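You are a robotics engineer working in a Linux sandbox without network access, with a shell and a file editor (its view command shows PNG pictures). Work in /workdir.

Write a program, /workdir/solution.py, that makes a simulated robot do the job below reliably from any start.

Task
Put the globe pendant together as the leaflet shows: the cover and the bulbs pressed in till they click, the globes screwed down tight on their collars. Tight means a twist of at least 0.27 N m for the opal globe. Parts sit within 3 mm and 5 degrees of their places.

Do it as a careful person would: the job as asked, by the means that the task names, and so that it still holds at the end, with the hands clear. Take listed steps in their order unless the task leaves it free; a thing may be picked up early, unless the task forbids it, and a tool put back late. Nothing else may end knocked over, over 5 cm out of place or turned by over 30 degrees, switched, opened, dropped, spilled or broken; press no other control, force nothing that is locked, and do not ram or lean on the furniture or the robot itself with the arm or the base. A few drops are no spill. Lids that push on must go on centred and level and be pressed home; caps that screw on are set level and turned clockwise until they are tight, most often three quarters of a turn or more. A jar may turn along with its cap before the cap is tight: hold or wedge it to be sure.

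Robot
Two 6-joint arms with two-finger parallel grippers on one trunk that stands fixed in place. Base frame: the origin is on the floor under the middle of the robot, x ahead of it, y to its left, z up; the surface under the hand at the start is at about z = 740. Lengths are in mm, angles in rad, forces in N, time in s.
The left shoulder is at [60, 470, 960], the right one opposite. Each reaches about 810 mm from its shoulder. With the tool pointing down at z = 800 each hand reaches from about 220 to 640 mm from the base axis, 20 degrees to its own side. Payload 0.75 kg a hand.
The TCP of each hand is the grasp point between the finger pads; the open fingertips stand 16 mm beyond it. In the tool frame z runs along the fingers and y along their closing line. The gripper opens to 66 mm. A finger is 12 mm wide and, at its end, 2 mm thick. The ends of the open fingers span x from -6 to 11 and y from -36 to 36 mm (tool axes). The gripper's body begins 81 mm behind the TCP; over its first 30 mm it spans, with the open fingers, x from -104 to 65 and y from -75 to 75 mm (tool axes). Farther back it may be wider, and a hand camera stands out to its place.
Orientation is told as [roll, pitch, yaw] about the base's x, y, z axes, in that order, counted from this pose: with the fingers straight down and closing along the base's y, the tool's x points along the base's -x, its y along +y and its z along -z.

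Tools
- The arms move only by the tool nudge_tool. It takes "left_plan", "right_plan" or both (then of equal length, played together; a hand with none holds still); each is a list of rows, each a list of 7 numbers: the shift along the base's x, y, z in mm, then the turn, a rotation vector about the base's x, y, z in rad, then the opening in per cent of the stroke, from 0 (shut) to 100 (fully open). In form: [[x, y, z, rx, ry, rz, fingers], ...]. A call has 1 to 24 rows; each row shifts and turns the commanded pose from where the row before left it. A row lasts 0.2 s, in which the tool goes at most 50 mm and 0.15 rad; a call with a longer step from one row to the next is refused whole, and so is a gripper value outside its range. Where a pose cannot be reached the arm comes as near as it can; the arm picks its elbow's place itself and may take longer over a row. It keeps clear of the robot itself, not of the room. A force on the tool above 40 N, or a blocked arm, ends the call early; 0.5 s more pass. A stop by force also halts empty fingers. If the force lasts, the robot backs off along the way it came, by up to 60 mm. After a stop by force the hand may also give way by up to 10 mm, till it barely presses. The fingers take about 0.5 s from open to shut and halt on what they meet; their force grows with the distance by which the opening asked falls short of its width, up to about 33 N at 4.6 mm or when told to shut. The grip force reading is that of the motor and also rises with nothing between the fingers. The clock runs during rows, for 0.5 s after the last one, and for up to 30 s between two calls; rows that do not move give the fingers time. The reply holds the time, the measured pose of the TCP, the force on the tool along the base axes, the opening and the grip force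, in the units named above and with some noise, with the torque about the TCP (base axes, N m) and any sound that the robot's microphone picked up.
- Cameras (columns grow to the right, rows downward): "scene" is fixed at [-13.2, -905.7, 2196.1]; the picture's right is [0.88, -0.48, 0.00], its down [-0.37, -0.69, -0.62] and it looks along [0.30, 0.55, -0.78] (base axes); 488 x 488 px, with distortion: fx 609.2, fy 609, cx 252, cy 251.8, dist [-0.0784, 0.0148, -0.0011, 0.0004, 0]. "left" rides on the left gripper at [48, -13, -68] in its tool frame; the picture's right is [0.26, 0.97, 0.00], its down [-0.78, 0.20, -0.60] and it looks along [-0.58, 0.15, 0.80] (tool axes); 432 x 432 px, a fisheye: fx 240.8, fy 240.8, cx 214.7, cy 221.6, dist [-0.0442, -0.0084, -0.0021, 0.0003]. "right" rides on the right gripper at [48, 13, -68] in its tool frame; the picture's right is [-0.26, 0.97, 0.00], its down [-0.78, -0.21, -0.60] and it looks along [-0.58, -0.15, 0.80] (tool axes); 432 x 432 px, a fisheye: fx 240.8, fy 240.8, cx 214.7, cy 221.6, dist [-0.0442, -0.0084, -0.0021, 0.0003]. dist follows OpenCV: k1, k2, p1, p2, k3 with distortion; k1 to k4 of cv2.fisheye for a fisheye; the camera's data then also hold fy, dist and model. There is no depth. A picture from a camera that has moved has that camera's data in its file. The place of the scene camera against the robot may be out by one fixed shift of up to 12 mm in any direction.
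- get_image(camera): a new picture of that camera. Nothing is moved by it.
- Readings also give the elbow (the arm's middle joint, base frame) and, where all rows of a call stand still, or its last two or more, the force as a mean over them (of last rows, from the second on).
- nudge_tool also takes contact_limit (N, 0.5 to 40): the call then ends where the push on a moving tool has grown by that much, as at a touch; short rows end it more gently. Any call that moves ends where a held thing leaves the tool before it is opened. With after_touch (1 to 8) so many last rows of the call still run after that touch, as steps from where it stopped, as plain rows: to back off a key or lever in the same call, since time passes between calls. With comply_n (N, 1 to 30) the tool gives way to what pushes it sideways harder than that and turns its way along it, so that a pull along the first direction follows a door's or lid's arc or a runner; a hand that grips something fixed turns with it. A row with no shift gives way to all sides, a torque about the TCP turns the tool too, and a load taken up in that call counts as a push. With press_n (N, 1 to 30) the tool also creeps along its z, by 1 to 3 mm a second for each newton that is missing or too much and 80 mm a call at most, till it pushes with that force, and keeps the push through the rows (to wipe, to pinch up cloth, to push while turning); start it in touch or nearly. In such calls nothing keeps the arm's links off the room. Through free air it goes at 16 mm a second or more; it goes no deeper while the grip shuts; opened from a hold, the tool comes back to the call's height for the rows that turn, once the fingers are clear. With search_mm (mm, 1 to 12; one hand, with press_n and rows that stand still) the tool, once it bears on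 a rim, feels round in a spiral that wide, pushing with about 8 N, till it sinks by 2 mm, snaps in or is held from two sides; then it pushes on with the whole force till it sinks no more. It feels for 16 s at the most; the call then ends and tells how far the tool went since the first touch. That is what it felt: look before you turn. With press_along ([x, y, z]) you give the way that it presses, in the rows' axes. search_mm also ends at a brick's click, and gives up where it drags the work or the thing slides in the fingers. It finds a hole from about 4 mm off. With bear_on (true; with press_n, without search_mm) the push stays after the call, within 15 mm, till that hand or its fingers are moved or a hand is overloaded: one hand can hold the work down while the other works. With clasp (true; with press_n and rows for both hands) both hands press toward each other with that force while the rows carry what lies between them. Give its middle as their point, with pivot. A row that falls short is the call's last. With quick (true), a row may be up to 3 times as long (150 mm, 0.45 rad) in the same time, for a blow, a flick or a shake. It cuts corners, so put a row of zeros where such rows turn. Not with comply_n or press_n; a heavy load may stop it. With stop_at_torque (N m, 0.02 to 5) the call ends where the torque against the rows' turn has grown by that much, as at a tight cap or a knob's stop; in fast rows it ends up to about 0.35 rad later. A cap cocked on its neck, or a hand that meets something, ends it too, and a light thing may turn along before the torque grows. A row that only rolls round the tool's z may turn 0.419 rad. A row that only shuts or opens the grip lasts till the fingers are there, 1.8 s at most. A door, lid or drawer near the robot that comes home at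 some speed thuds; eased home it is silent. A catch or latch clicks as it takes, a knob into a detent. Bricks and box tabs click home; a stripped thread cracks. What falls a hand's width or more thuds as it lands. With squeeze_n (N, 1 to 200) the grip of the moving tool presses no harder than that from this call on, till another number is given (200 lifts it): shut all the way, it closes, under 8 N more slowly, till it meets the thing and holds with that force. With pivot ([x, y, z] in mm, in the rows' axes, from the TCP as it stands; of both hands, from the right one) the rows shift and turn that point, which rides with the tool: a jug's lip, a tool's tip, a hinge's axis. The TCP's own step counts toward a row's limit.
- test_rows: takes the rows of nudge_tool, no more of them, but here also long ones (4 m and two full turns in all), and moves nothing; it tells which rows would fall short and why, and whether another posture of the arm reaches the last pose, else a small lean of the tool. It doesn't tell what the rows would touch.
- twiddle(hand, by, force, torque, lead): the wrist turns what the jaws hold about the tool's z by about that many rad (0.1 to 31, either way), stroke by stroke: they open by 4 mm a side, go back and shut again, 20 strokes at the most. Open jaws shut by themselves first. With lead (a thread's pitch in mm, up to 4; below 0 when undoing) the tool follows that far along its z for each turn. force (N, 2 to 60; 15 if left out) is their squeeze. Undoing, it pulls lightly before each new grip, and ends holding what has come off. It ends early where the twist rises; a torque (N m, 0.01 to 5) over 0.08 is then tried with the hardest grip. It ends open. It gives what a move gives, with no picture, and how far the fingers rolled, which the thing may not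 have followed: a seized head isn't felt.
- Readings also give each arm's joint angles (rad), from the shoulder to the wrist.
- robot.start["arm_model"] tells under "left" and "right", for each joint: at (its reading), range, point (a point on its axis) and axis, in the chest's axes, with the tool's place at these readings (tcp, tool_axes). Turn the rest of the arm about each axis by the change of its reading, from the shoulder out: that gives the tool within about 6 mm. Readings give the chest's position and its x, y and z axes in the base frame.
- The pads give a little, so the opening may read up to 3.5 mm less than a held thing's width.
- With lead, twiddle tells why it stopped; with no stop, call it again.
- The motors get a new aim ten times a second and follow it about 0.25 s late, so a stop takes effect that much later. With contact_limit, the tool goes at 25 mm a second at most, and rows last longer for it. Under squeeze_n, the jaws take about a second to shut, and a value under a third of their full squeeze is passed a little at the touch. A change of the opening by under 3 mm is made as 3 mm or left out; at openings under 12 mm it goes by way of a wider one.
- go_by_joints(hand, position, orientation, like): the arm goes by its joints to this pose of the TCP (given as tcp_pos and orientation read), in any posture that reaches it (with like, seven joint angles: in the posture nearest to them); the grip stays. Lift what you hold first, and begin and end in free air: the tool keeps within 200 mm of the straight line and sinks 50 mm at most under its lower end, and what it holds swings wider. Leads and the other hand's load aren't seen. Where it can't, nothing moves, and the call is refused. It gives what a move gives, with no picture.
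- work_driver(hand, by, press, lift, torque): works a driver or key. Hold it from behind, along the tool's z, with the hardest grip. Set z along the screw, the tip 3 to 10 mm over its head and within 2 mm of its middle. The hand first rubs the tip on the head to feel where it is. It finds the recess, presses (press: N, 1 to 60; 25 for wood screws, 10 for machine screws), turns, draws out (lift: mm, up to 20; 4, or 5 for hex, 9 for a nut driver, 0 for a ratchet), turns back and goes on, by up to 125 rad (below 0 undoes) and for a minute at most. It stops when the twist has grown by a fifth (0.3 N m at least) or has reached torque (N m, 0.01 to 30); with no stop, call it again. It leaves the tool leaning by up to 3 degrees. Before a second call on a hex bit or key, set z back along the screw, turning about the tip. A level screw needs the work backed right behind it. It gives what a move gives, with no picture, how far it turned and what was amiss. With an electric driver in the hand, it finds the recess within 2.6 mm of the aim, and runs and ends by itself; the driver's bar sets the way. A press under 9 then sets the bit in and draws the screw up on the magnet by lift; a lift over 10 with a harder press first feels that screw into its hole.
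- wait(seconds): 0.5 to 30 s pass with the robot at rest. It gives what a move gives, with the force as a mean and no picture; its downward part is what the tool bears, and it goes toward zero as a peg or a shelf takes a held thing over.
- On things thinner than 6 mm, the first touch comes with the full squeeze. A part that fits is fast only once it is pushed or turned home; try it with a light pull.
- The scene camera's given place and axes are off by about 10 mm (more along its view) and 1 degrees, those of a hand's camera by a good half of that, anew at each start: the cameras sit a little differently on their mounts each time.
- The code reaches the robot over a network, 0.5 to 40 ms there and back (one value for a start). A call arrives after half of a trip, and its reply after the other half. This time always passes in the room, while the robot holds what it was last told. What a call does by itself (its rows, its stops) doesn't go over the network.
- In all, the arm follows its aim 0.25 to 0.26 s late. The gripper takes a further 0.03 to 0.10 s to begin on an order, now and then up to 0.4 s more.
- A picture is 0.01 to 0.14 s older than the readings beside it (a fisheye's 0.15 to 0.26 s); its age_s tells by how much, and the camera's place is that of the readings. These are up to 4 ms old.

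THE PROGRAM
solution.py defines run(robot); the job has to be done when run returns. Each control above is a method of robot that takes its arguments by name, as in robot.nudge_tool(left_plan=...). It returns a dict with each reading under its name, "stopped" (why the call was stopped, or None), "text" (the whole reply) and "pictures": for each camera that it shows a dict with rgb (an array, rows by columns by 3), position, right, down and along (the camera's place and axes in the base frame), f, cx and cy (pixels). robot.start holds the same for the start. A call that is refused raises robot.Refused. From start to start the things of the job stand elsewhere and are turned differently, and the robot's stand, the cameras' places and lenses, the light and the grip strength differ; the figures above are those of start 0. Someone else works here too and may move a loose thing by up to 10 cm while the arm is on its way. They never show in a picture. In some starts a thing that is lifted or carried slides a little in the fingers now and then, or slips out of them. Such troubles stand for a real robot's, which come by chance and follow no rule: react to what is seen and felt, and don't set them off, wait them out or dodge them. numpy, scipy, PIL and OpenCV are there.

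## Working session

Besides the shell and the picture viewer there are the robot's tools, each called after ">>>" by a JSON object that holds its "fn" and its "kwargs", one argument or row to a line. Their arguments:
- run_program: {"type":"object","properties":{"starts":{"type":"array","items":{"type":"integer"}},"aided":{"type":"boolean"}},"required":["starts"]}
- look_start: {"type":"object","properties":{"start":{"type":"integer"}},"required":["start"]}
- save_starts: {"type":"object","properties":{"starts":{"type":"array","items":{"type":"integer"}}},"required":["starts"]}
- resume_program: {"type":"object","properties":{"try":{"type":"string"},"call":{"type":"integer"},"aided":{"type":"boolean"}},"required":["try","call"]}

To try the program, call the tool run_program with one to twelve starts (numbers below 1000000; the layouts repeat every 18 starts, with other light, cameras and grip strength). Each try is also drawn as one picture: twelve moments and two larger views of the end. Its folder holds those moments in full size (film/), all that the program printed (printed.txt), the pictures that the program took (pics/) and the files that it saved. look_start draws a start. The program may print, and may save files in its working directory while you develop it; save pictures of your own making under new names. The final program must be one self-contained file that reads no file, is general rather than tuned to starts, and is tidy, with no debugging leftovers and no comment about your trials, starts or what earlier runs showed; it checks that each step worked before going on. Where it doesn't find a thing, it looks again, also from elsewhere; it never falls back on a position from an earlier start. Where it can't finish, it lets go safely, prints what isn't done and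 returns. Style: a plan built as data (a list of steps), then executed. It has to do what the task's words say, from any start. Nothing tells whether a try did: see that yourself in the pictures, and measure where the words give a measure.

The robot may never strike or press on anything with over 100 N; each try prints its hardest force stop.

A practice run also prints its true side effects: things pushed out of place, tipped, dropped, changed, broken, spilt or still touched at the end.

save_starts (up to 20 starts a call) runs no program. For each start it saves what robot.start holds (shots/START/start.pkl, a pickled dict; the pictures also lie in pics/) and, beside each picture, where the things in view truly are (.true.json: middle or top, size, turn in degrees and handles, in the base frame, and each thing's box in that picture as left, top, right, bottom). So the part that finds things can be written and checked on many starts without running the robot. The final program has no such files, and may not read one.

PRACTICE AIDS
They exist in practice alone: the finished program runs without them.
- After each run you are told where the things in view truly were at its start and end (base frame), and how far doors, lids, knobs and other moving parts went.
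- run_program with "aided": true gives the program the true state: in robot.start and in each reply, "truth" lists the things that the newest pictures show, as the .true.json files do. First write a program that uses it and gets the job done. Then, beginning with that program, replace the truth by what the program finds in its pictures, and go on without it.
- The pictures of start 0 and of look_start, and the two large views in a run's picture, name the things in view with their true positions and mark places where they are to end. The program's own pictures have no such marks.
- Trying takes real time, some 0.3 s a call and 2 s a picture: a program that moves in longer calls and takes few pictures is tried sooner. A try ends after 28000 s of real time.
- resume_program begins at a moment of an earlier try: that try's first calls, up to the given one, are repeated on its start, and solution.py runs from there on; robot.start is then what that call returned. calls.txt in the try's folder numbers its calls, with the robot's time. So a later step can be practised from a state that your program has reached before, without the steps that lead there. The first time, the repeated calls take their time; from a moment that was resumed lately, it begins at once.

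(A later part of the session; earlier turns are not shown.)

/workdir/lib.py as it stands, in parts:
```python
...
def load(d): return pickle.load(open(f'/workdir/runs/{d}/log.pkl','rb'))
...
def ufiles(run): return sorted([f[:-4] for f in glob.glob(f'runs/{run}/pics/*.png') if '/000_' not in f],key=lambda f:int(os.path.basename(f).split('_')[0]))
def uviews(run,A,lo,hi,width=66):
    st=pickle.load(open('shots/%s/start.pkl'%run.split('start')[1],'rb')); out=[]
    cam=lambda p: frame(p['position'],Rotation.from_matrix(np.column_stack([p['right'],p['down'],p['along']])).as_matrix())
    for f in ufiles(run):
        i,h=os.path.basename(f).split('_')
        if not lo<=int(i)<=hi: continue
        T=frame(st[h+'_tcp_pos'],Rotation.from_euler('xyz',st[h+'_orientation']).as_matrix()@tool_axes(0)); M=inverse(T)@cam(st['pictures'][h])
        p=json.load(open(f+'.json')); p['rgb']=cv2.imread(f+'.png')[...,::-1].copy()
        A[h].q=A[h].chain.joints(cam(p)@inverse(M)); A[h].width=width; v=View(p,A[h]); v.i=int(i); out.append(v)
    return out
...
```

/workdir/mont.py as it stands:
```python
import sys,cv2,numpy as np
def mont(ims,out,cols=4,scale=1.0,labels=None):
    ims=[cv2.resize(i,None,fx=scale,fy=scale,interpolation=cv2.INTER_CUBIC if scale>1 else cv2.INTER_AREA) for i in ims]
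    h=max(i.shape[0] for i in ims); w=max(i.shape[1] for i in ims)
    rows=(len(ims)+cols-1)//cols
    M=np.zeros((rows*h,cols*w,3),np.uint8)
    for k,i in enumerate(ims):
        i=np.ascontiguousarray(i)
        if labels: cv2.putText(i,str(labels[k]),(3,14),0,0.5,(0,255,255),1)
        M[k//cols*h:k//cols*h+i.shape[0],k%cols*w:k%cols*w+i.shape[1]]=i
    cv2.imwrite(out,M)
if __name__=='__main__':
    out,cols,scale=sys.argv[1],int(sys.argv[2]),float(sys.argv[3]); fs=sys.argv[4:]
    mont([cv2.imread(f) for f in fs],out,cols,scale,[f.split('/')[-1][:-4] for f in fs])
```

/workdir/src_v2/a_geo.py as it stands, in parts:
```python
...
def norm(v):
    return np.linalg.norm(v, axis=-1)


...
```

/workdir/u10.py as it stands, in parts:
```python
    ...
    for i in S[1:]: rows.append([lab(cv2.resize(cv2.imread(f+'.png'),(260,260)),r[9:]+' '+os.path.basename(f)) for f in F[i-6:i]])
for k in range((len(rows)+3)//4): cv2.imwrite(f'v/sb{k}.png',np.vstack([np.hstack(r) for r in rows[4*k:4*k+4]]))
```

View /workdir/v/sb0.png

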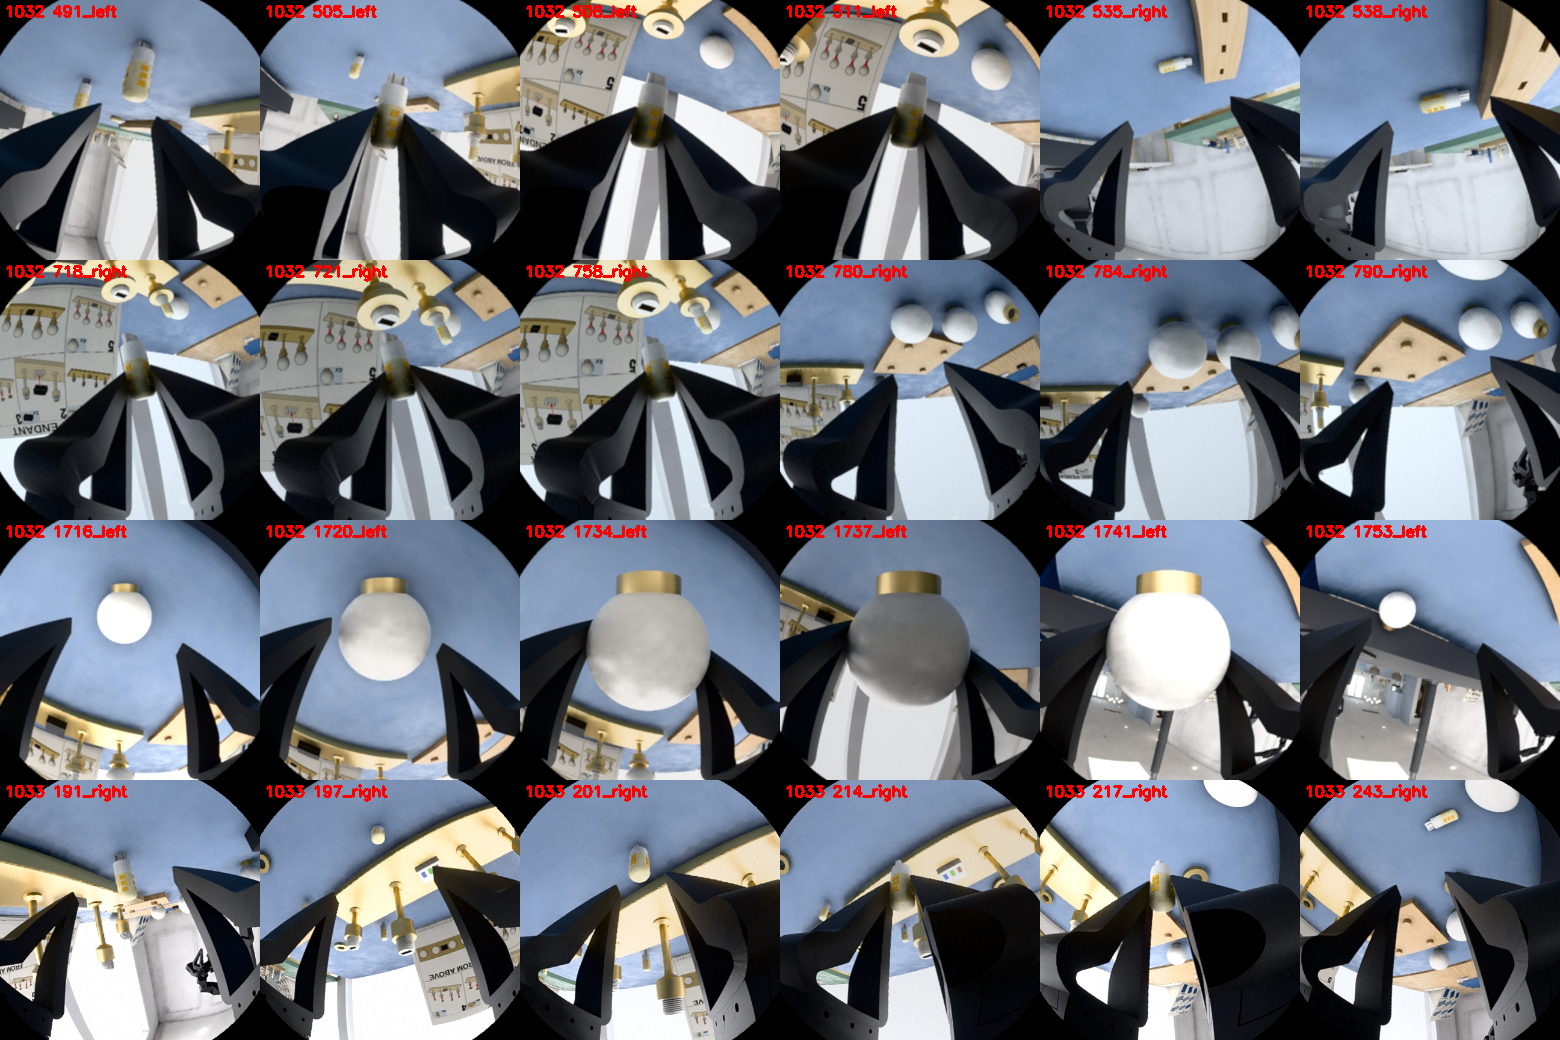

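View /workdir/v/sb1.png

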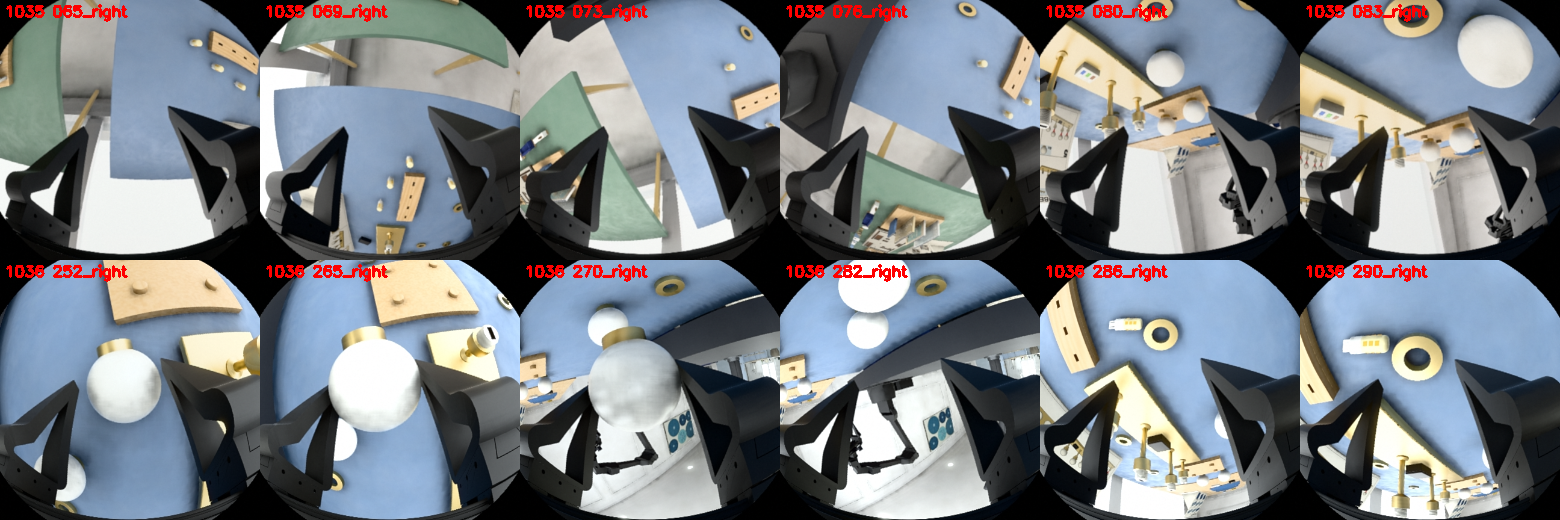

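View /workdir/runs/032_start1036/film.png

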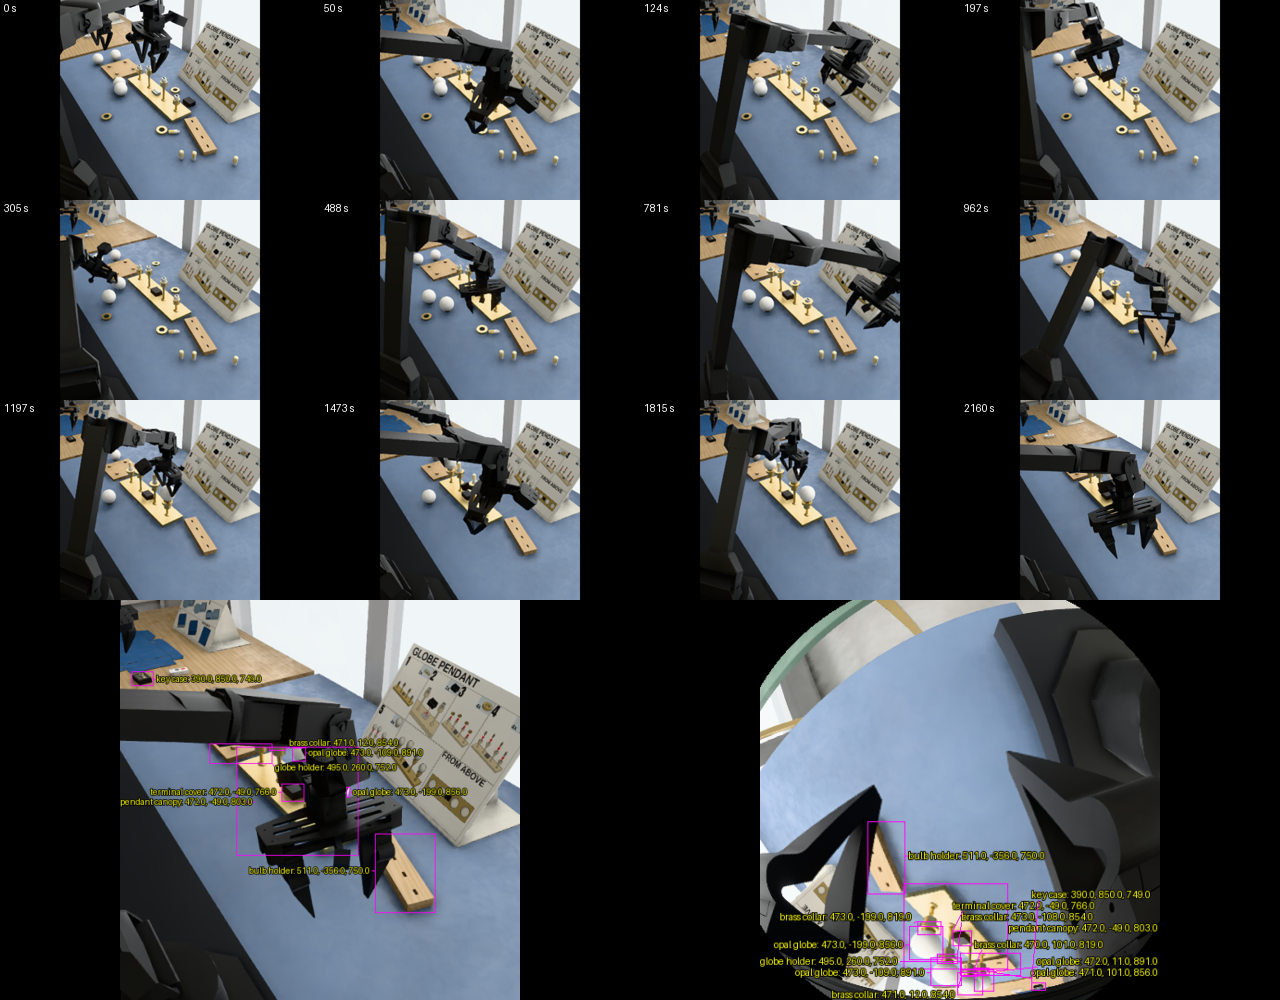

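```bash
cd /workdir && cat > u11.py <<'E'
from lib import *
def lab(im,t): im=im.copy(); cv2.putText(im,t,(4,16),0,.5,(0,0,255),2); return im
runs=[d[5:] for d in sorted(glob.glob('runs/03[12]_*'))]
rows=[]
for r in runs:
    F=ufiles(r); N=np.array([int(os.path.basename(f).split('_')[0]) for f in F])
    G=sorted(np.argsort(-np.diff(N))[:4]); print(r,N[G],np.diff(N)[G])
    rows.append([lab(cv2.resize(cv2.imread(F[g-2]+'.png')[:216,40:400],(390,234)),r[9:]+' '+os.path.basename(F[g-2])) for g in G])
for k in (0,1): cv2.imwrite(f'v/sb{k}.png',np.vstack([np.hstack(r) for r in rows[4*k:4*k+4]]))
E
python3 u11.py; grep -n "click" solution.py
```

```text
031_start1029 [1384 1426 1797 1836] [42 43 39 37]
031_start1030 [757 786 815 872] [29 29 29 28]
031_start1031 [ 864  905 1048 1089] [41 41 41 40]
031_start1034 [1440 1481 1520 1977] [41 39 38 30]
032_start1032 [ 101  721  923 1040] [51 37 30 30]
032_start1033 [ 991 1055 1096 1198] [44 41 34 31]
032_start1035 [1097 1137 1519 1560] [40 40 41 37]
032_start1036 [ 979 1020 1209 1395] [41 41 41 41]
662:    def has_clicked(self):
1969:        """Bear down ever harder till the part clicks, keeping the fingers straight over its foot."""
1975:            if arm.has_clicked or force > 34 or norm(arm.force) > 31 or miss[2] > 6:
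1980:        """Bring the held part onto its seat, and press it home if it is one that clicks."""
1997:            if arm.has_clicked if kind in CLICKING else entered:
2054:            if not arm.has_clicked:
2061:        if kind in CLICKING and arm.has_clicked:
```

View /workdir/v/sb0.png

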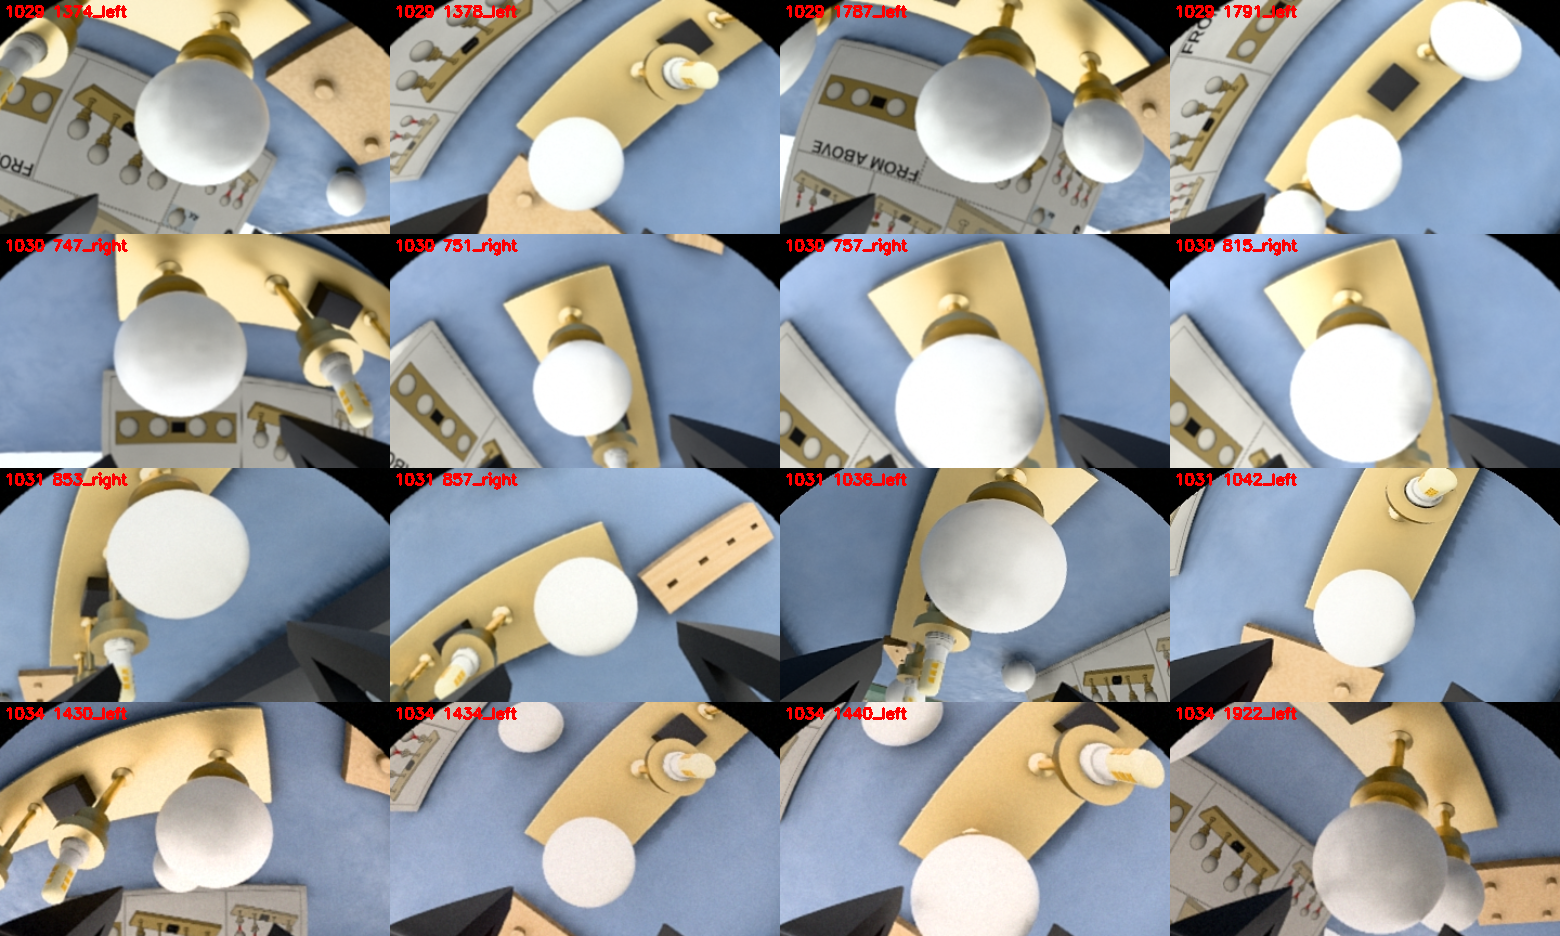

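View /workdir/v/sb1.png

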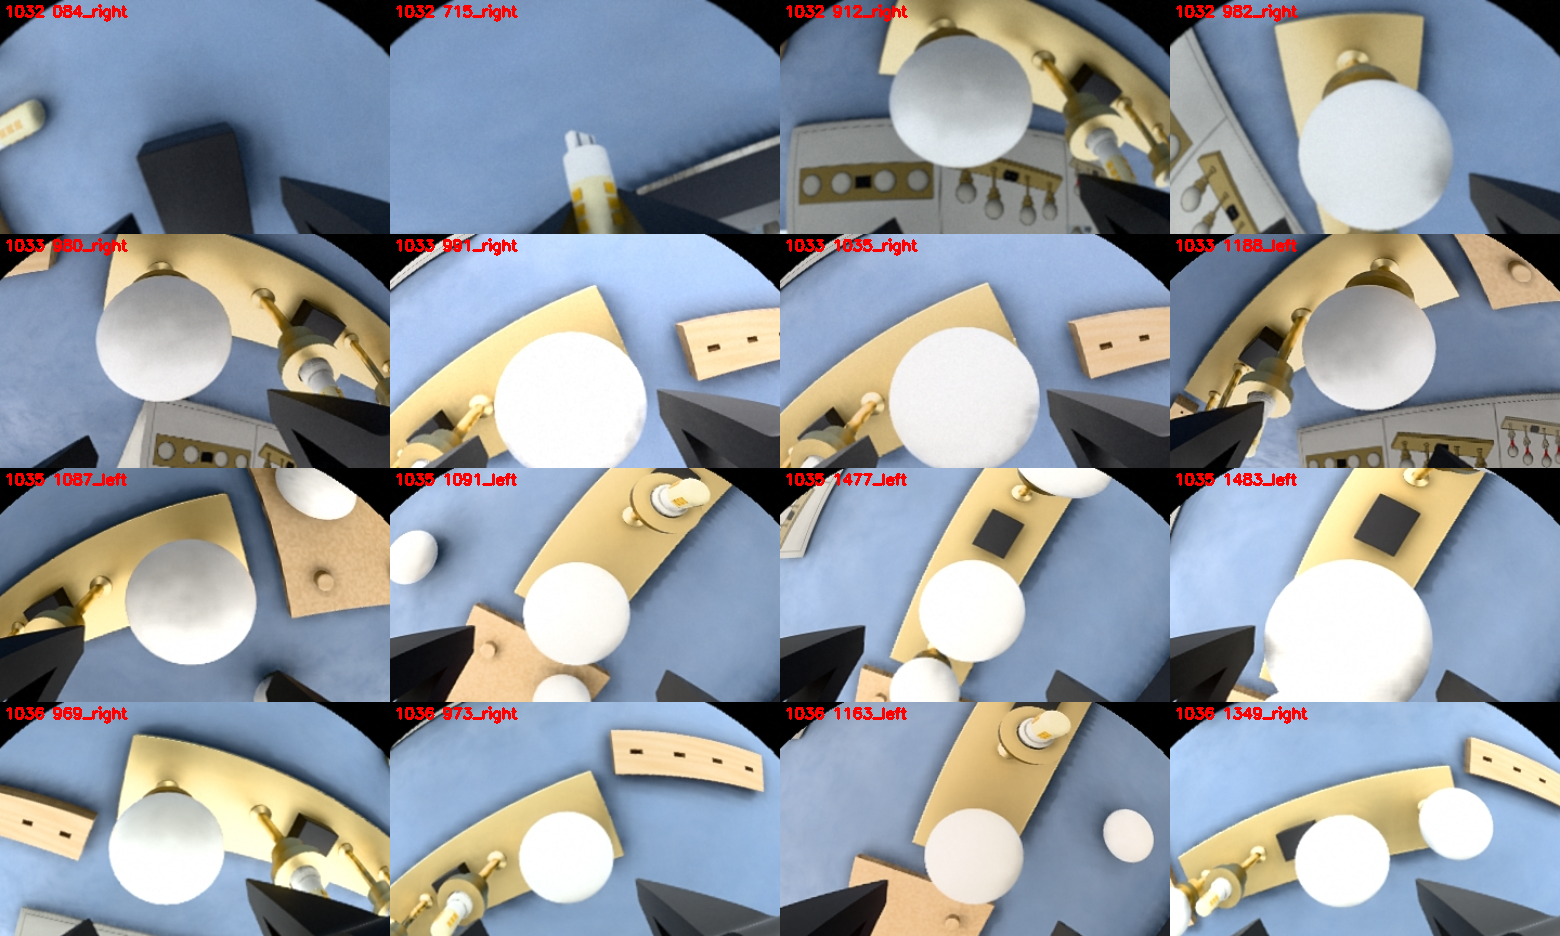

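```bash
cd /workdir && cat > u11.py <<'E'
from lib import *
def lab(im,t): im=im.copy(); cv2.putText(im,t,(4,14),0,.45,(0,0,255),1); return im
runs=[d[5:] for d in sorted(glob.glob('runs/03[12]_*'))]
rows=[]
for r in runs:
    F=ufiles(r); S={}
    for f in F[len(F)//3:]:
        j=json.load(open(f+'.json')); A=np.column_stack([j['right'],j['down'],j['along']]); tcp=np.array(j['position'])+84*A[:,2]
        im=cv2.imread(f+'.png').astype(float); w=im[165:275,160:270].reshape(-1,3)
        held=((w.max(1)-w.min(1))<0.2*w.max(1)).mean()>0.97 and w.min()>45
        if held and tcp[2]>905 and tcp[0]>410:
            k=next((k for k in S if norm(np.subtract(k,tcp[:2]))<28),tuple(tcp[:2].round()))
            S[k]=f
    print(r,[(k,os.path.basename(f)) for k,f in S.items()])
    ims=[lab(cv2.resize(cv2.imread(f+'.png')[:180,66:366],(310,186)),r[9:]+' '+os.path.basename(f)) for f in S.values()][:5]
    rows.append(ims+[ims[0]*0]*(5-len(ims)))
cv2.imwrite('v/sb0.png',np.vstack([np.hstack(r) for r in rows]))
E
python3 u11.py | sed 's/np.float64//g'
```

```text
031_start1029 [(((513.0), (-20.0)), '1081_left'), (((515.0), (74.0)), '1537_left'), (((540.0), (57.0)), '1540_left')]
031_start1030 [(((576.0), (-225.0)), '725_right'), (((521.0), (102.0)), '966_left'), (((561.0), (-136.0)), '1237_right')]
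031_start1031 [(((488.0), (-233.0)), '828_right'), (((470.0), (-207.0)), '831_right'), (((454.0), (121.0)), '1014_left'), (((461.0), (91.0)), '1017_left'), (((447.0), (-97.0)), '1221_left'), (((463.0), (-1.0)), '1452_left')]
031_start1034 [(((507.0), (-116.0)), '1217_left')]
032_start1032 [(((563.0), (-211.0)), '888_right'), (((588.0), (-195.0)), '891_right'), (((580.0), (125.0)), '1375_left'), (((605.0), (109.0)), '1146_left'), (((562.0), (-121.0)), '1441_right'), (((587.0), (-105.0)), '1444_right'), (((569.0), (40.0)), '1957_left'), (((591.0), (19.0)), '1960_left')]
032_start1033 [(((491.0), (-205.0)), '955_right'), (((515.0), (-189.0)), '958_right'), (((506.0), (114.0)), '1167_left'), (((488.0), (-79.0)), '1381_left'), (((508.0), (27.0)), '1597_left')]
032_start1035 [(((451.0), (-19.0)), '841_left'), (((473.0), (-41.0)), '844_left'), (((468.0), (254.0)), '1067_left'), (((447.0), (68.0)), '1245_left'), (((467.0), (48.0)), '1248_left'), (((464.0), (168.0)), '1453_left')]
032_start1036 [(((449.0), (110.0)), '1133_left'), (((477.0), (105.0)), '1136_left'), (((456.0), (38.0)), '1505_left'), (((477.0), (14.0)), '1683_left')]
```

View /workdir/v/sb0.png

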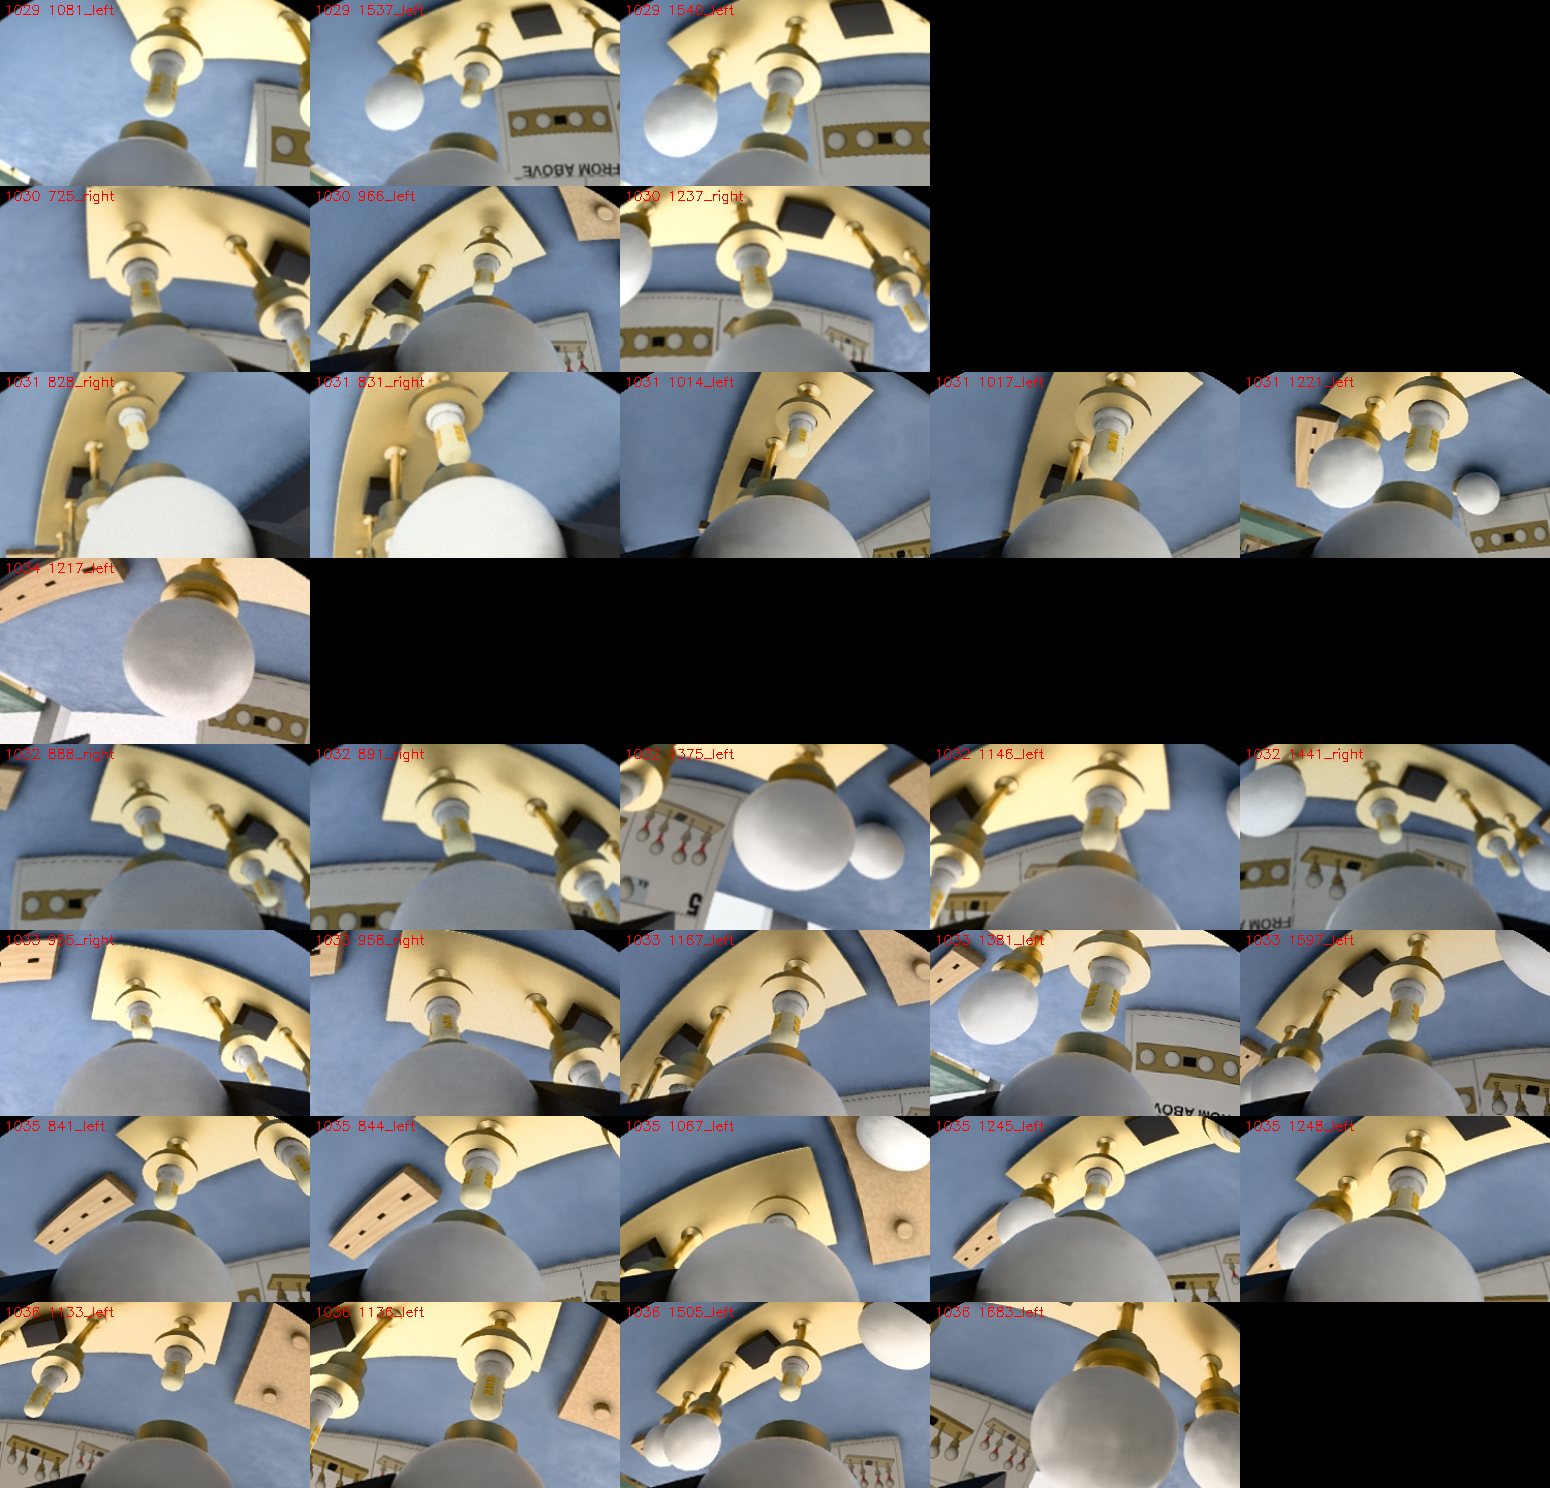

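```bash
cd /workdir && sed -e "s#sorted(glob.glob('runs/03\[12\]_\*'))#['runs/031_start1029','runs/031_start1034','runs/032_start1036']#" -e "s/<0.2\*w.max(1)).mean()>0.97 and w.min()>45/<0.3*w.max(1)).mean()>0.9 and np.percentile(w,15)>50/" -e "s/<28),tuple/<40),tuple/" -e "s/S\[k\]=f/S.setdefault(k,f)/" u11.py > u12.py && python3 u12.py | sed 's/np.float64//g'; cmp solution.py final_v2.py && cmp solution.py runs/032_start1036/solution.py && echo unchanged; grep -n "open(\|truth\|pickle\|imwrite" solution.py; grep -n "^import\|^from" solution.py; tail -32 solution.py
```

```text
031_start1029 [(((587.0), (444.0)), '652_left'), (((531.0), (-207.0)), '678_right'), (((563.0), (-357.0)), '681_right'), (((577.0), (-457.0)), '684_right'), (((529.0), (-446.0)), '687_right'), (((513.0), (-20.0)), '1078_left'), (((518.0), (250.0)), '1348_left'), (((515.0), (74.0)), '1537_left'), (((494.0), (173.0)), '1761_left')]
031_start1034 [(((508.0), (74.0)), '558_right'), (((598.0), (461.0)), '705_left'), (((594.0), (-467.0)), '738_right'), (((477.0), (-102.0)), '1190_left'), (((505.0), (204.0)), '1405_left'), (((496.0), (4.0)), '1587_left'), (((502.0), (120.0)), '1858_left')]
032_start1036 [(((478.0), (-204.0)), '945_right'), (((449.0), (110.0)), '1133_left'), (((476.0), (-113.0)), '1322_right'), (((456.0), (38.0)), '1505_left')]
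unchanged
7:from collections import namedtuple
8:from copy import copy
9:from dataclasses import dataclass
10:from functools import cache
11:from itertools import product
13:import cv2
14:import numpy as np
15:from scipy.optimize import least_squares
16:from scipy.spatial.transform import Rotation
                if count and step.action is not Job.stand_clear:
                    self.free_hands()
                    self.survey()
                step.action(self, *step.arguments)
                return True
            except (Setback, ValueError, cv2.error) as setback:
                print(f"While trying to {step.words}: {setback}.")
        return False


Step = namedtuple("Step", "words action arguments", defaults=[()])
STAND_CLEAR = Step("take the hands clear", Job.stand_clear)
PLAN = [
    Step("find the parts", Job.survey),
    Step("press the cover on", Job.fit, ("cover", 0)),
    Step("bring the other parts within reach", Job.make_room),
    *(Step(f"set collar {n + 1} on", Job.fit, ("collar", n)) for n in range(4)),
    *(Step(f"press bulb {n + 1} in", Job.fit, ("bulb", n)) for n in range(4)),
    *(step for n in range(4) for step in (Step(f"set globe {n + 1} on", Job.fit, ("globe", n)),
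                                          Step(f"screw globe {n + 1} tight", Job.screw, (n,)))),
    STAND_CLEAR,
]


def run(robot):
    job = Job(robot)
    for index, step in enumerate(PLAN):
        if not job.attempt(step):
            job.attempt(STAND_CLEAR)
            print("Not done: " + "; ".join(step.words for step in PLAN[index:-1] or PLAN[-1:]) + ".")
            return
    print("The pendant is put together.")
```

View /workdir/v/sb0.png

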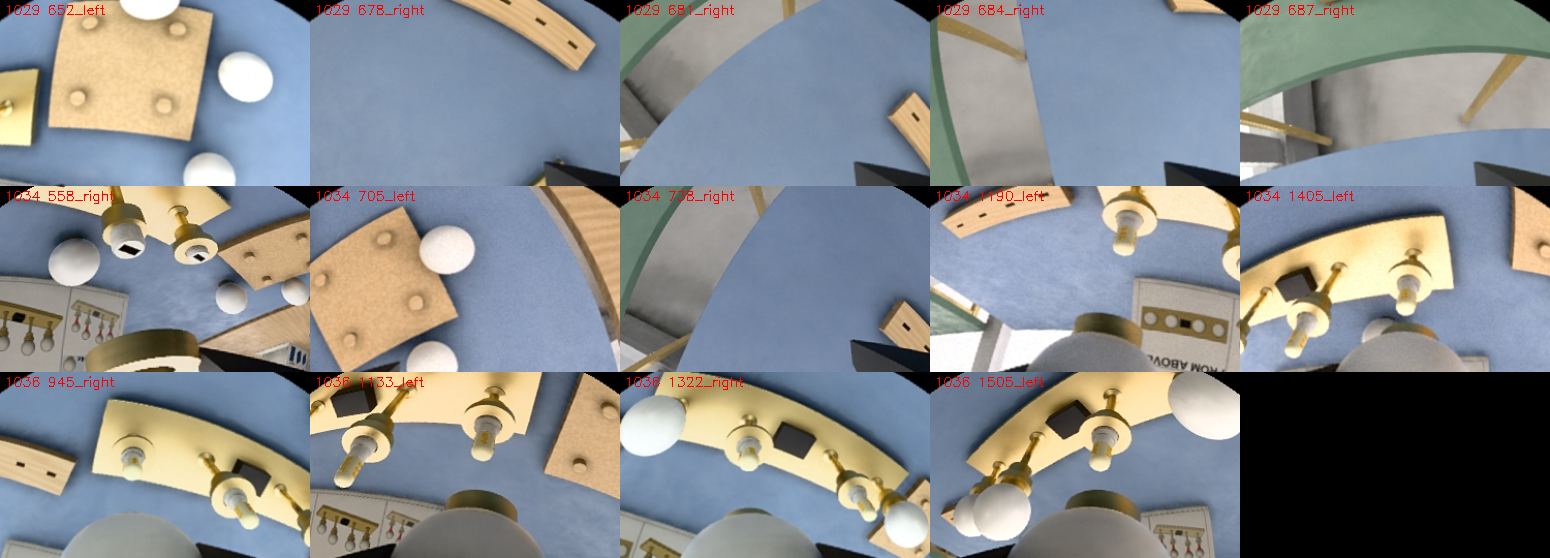

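```bash
cd /workdir && python3 -c "
import cv2,numpy as np
F=['031_start1029/pics/1348_left','031_start1029/pics/1761_left','031_start1034/pics/1587_left','031_start1034/pics/1858_left','032_start1035/pics/1064_left']
cv2.imwrite('v/sb1.png',np.hstack([cv2.imread('runs/'+f+'.png')[:200,66:366] for f in F]))"
```

```text
(no output)
```

View /workdir/v/sb1.png

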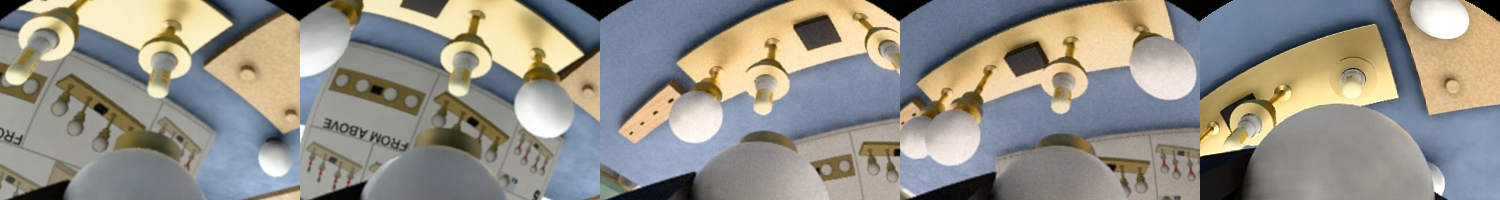

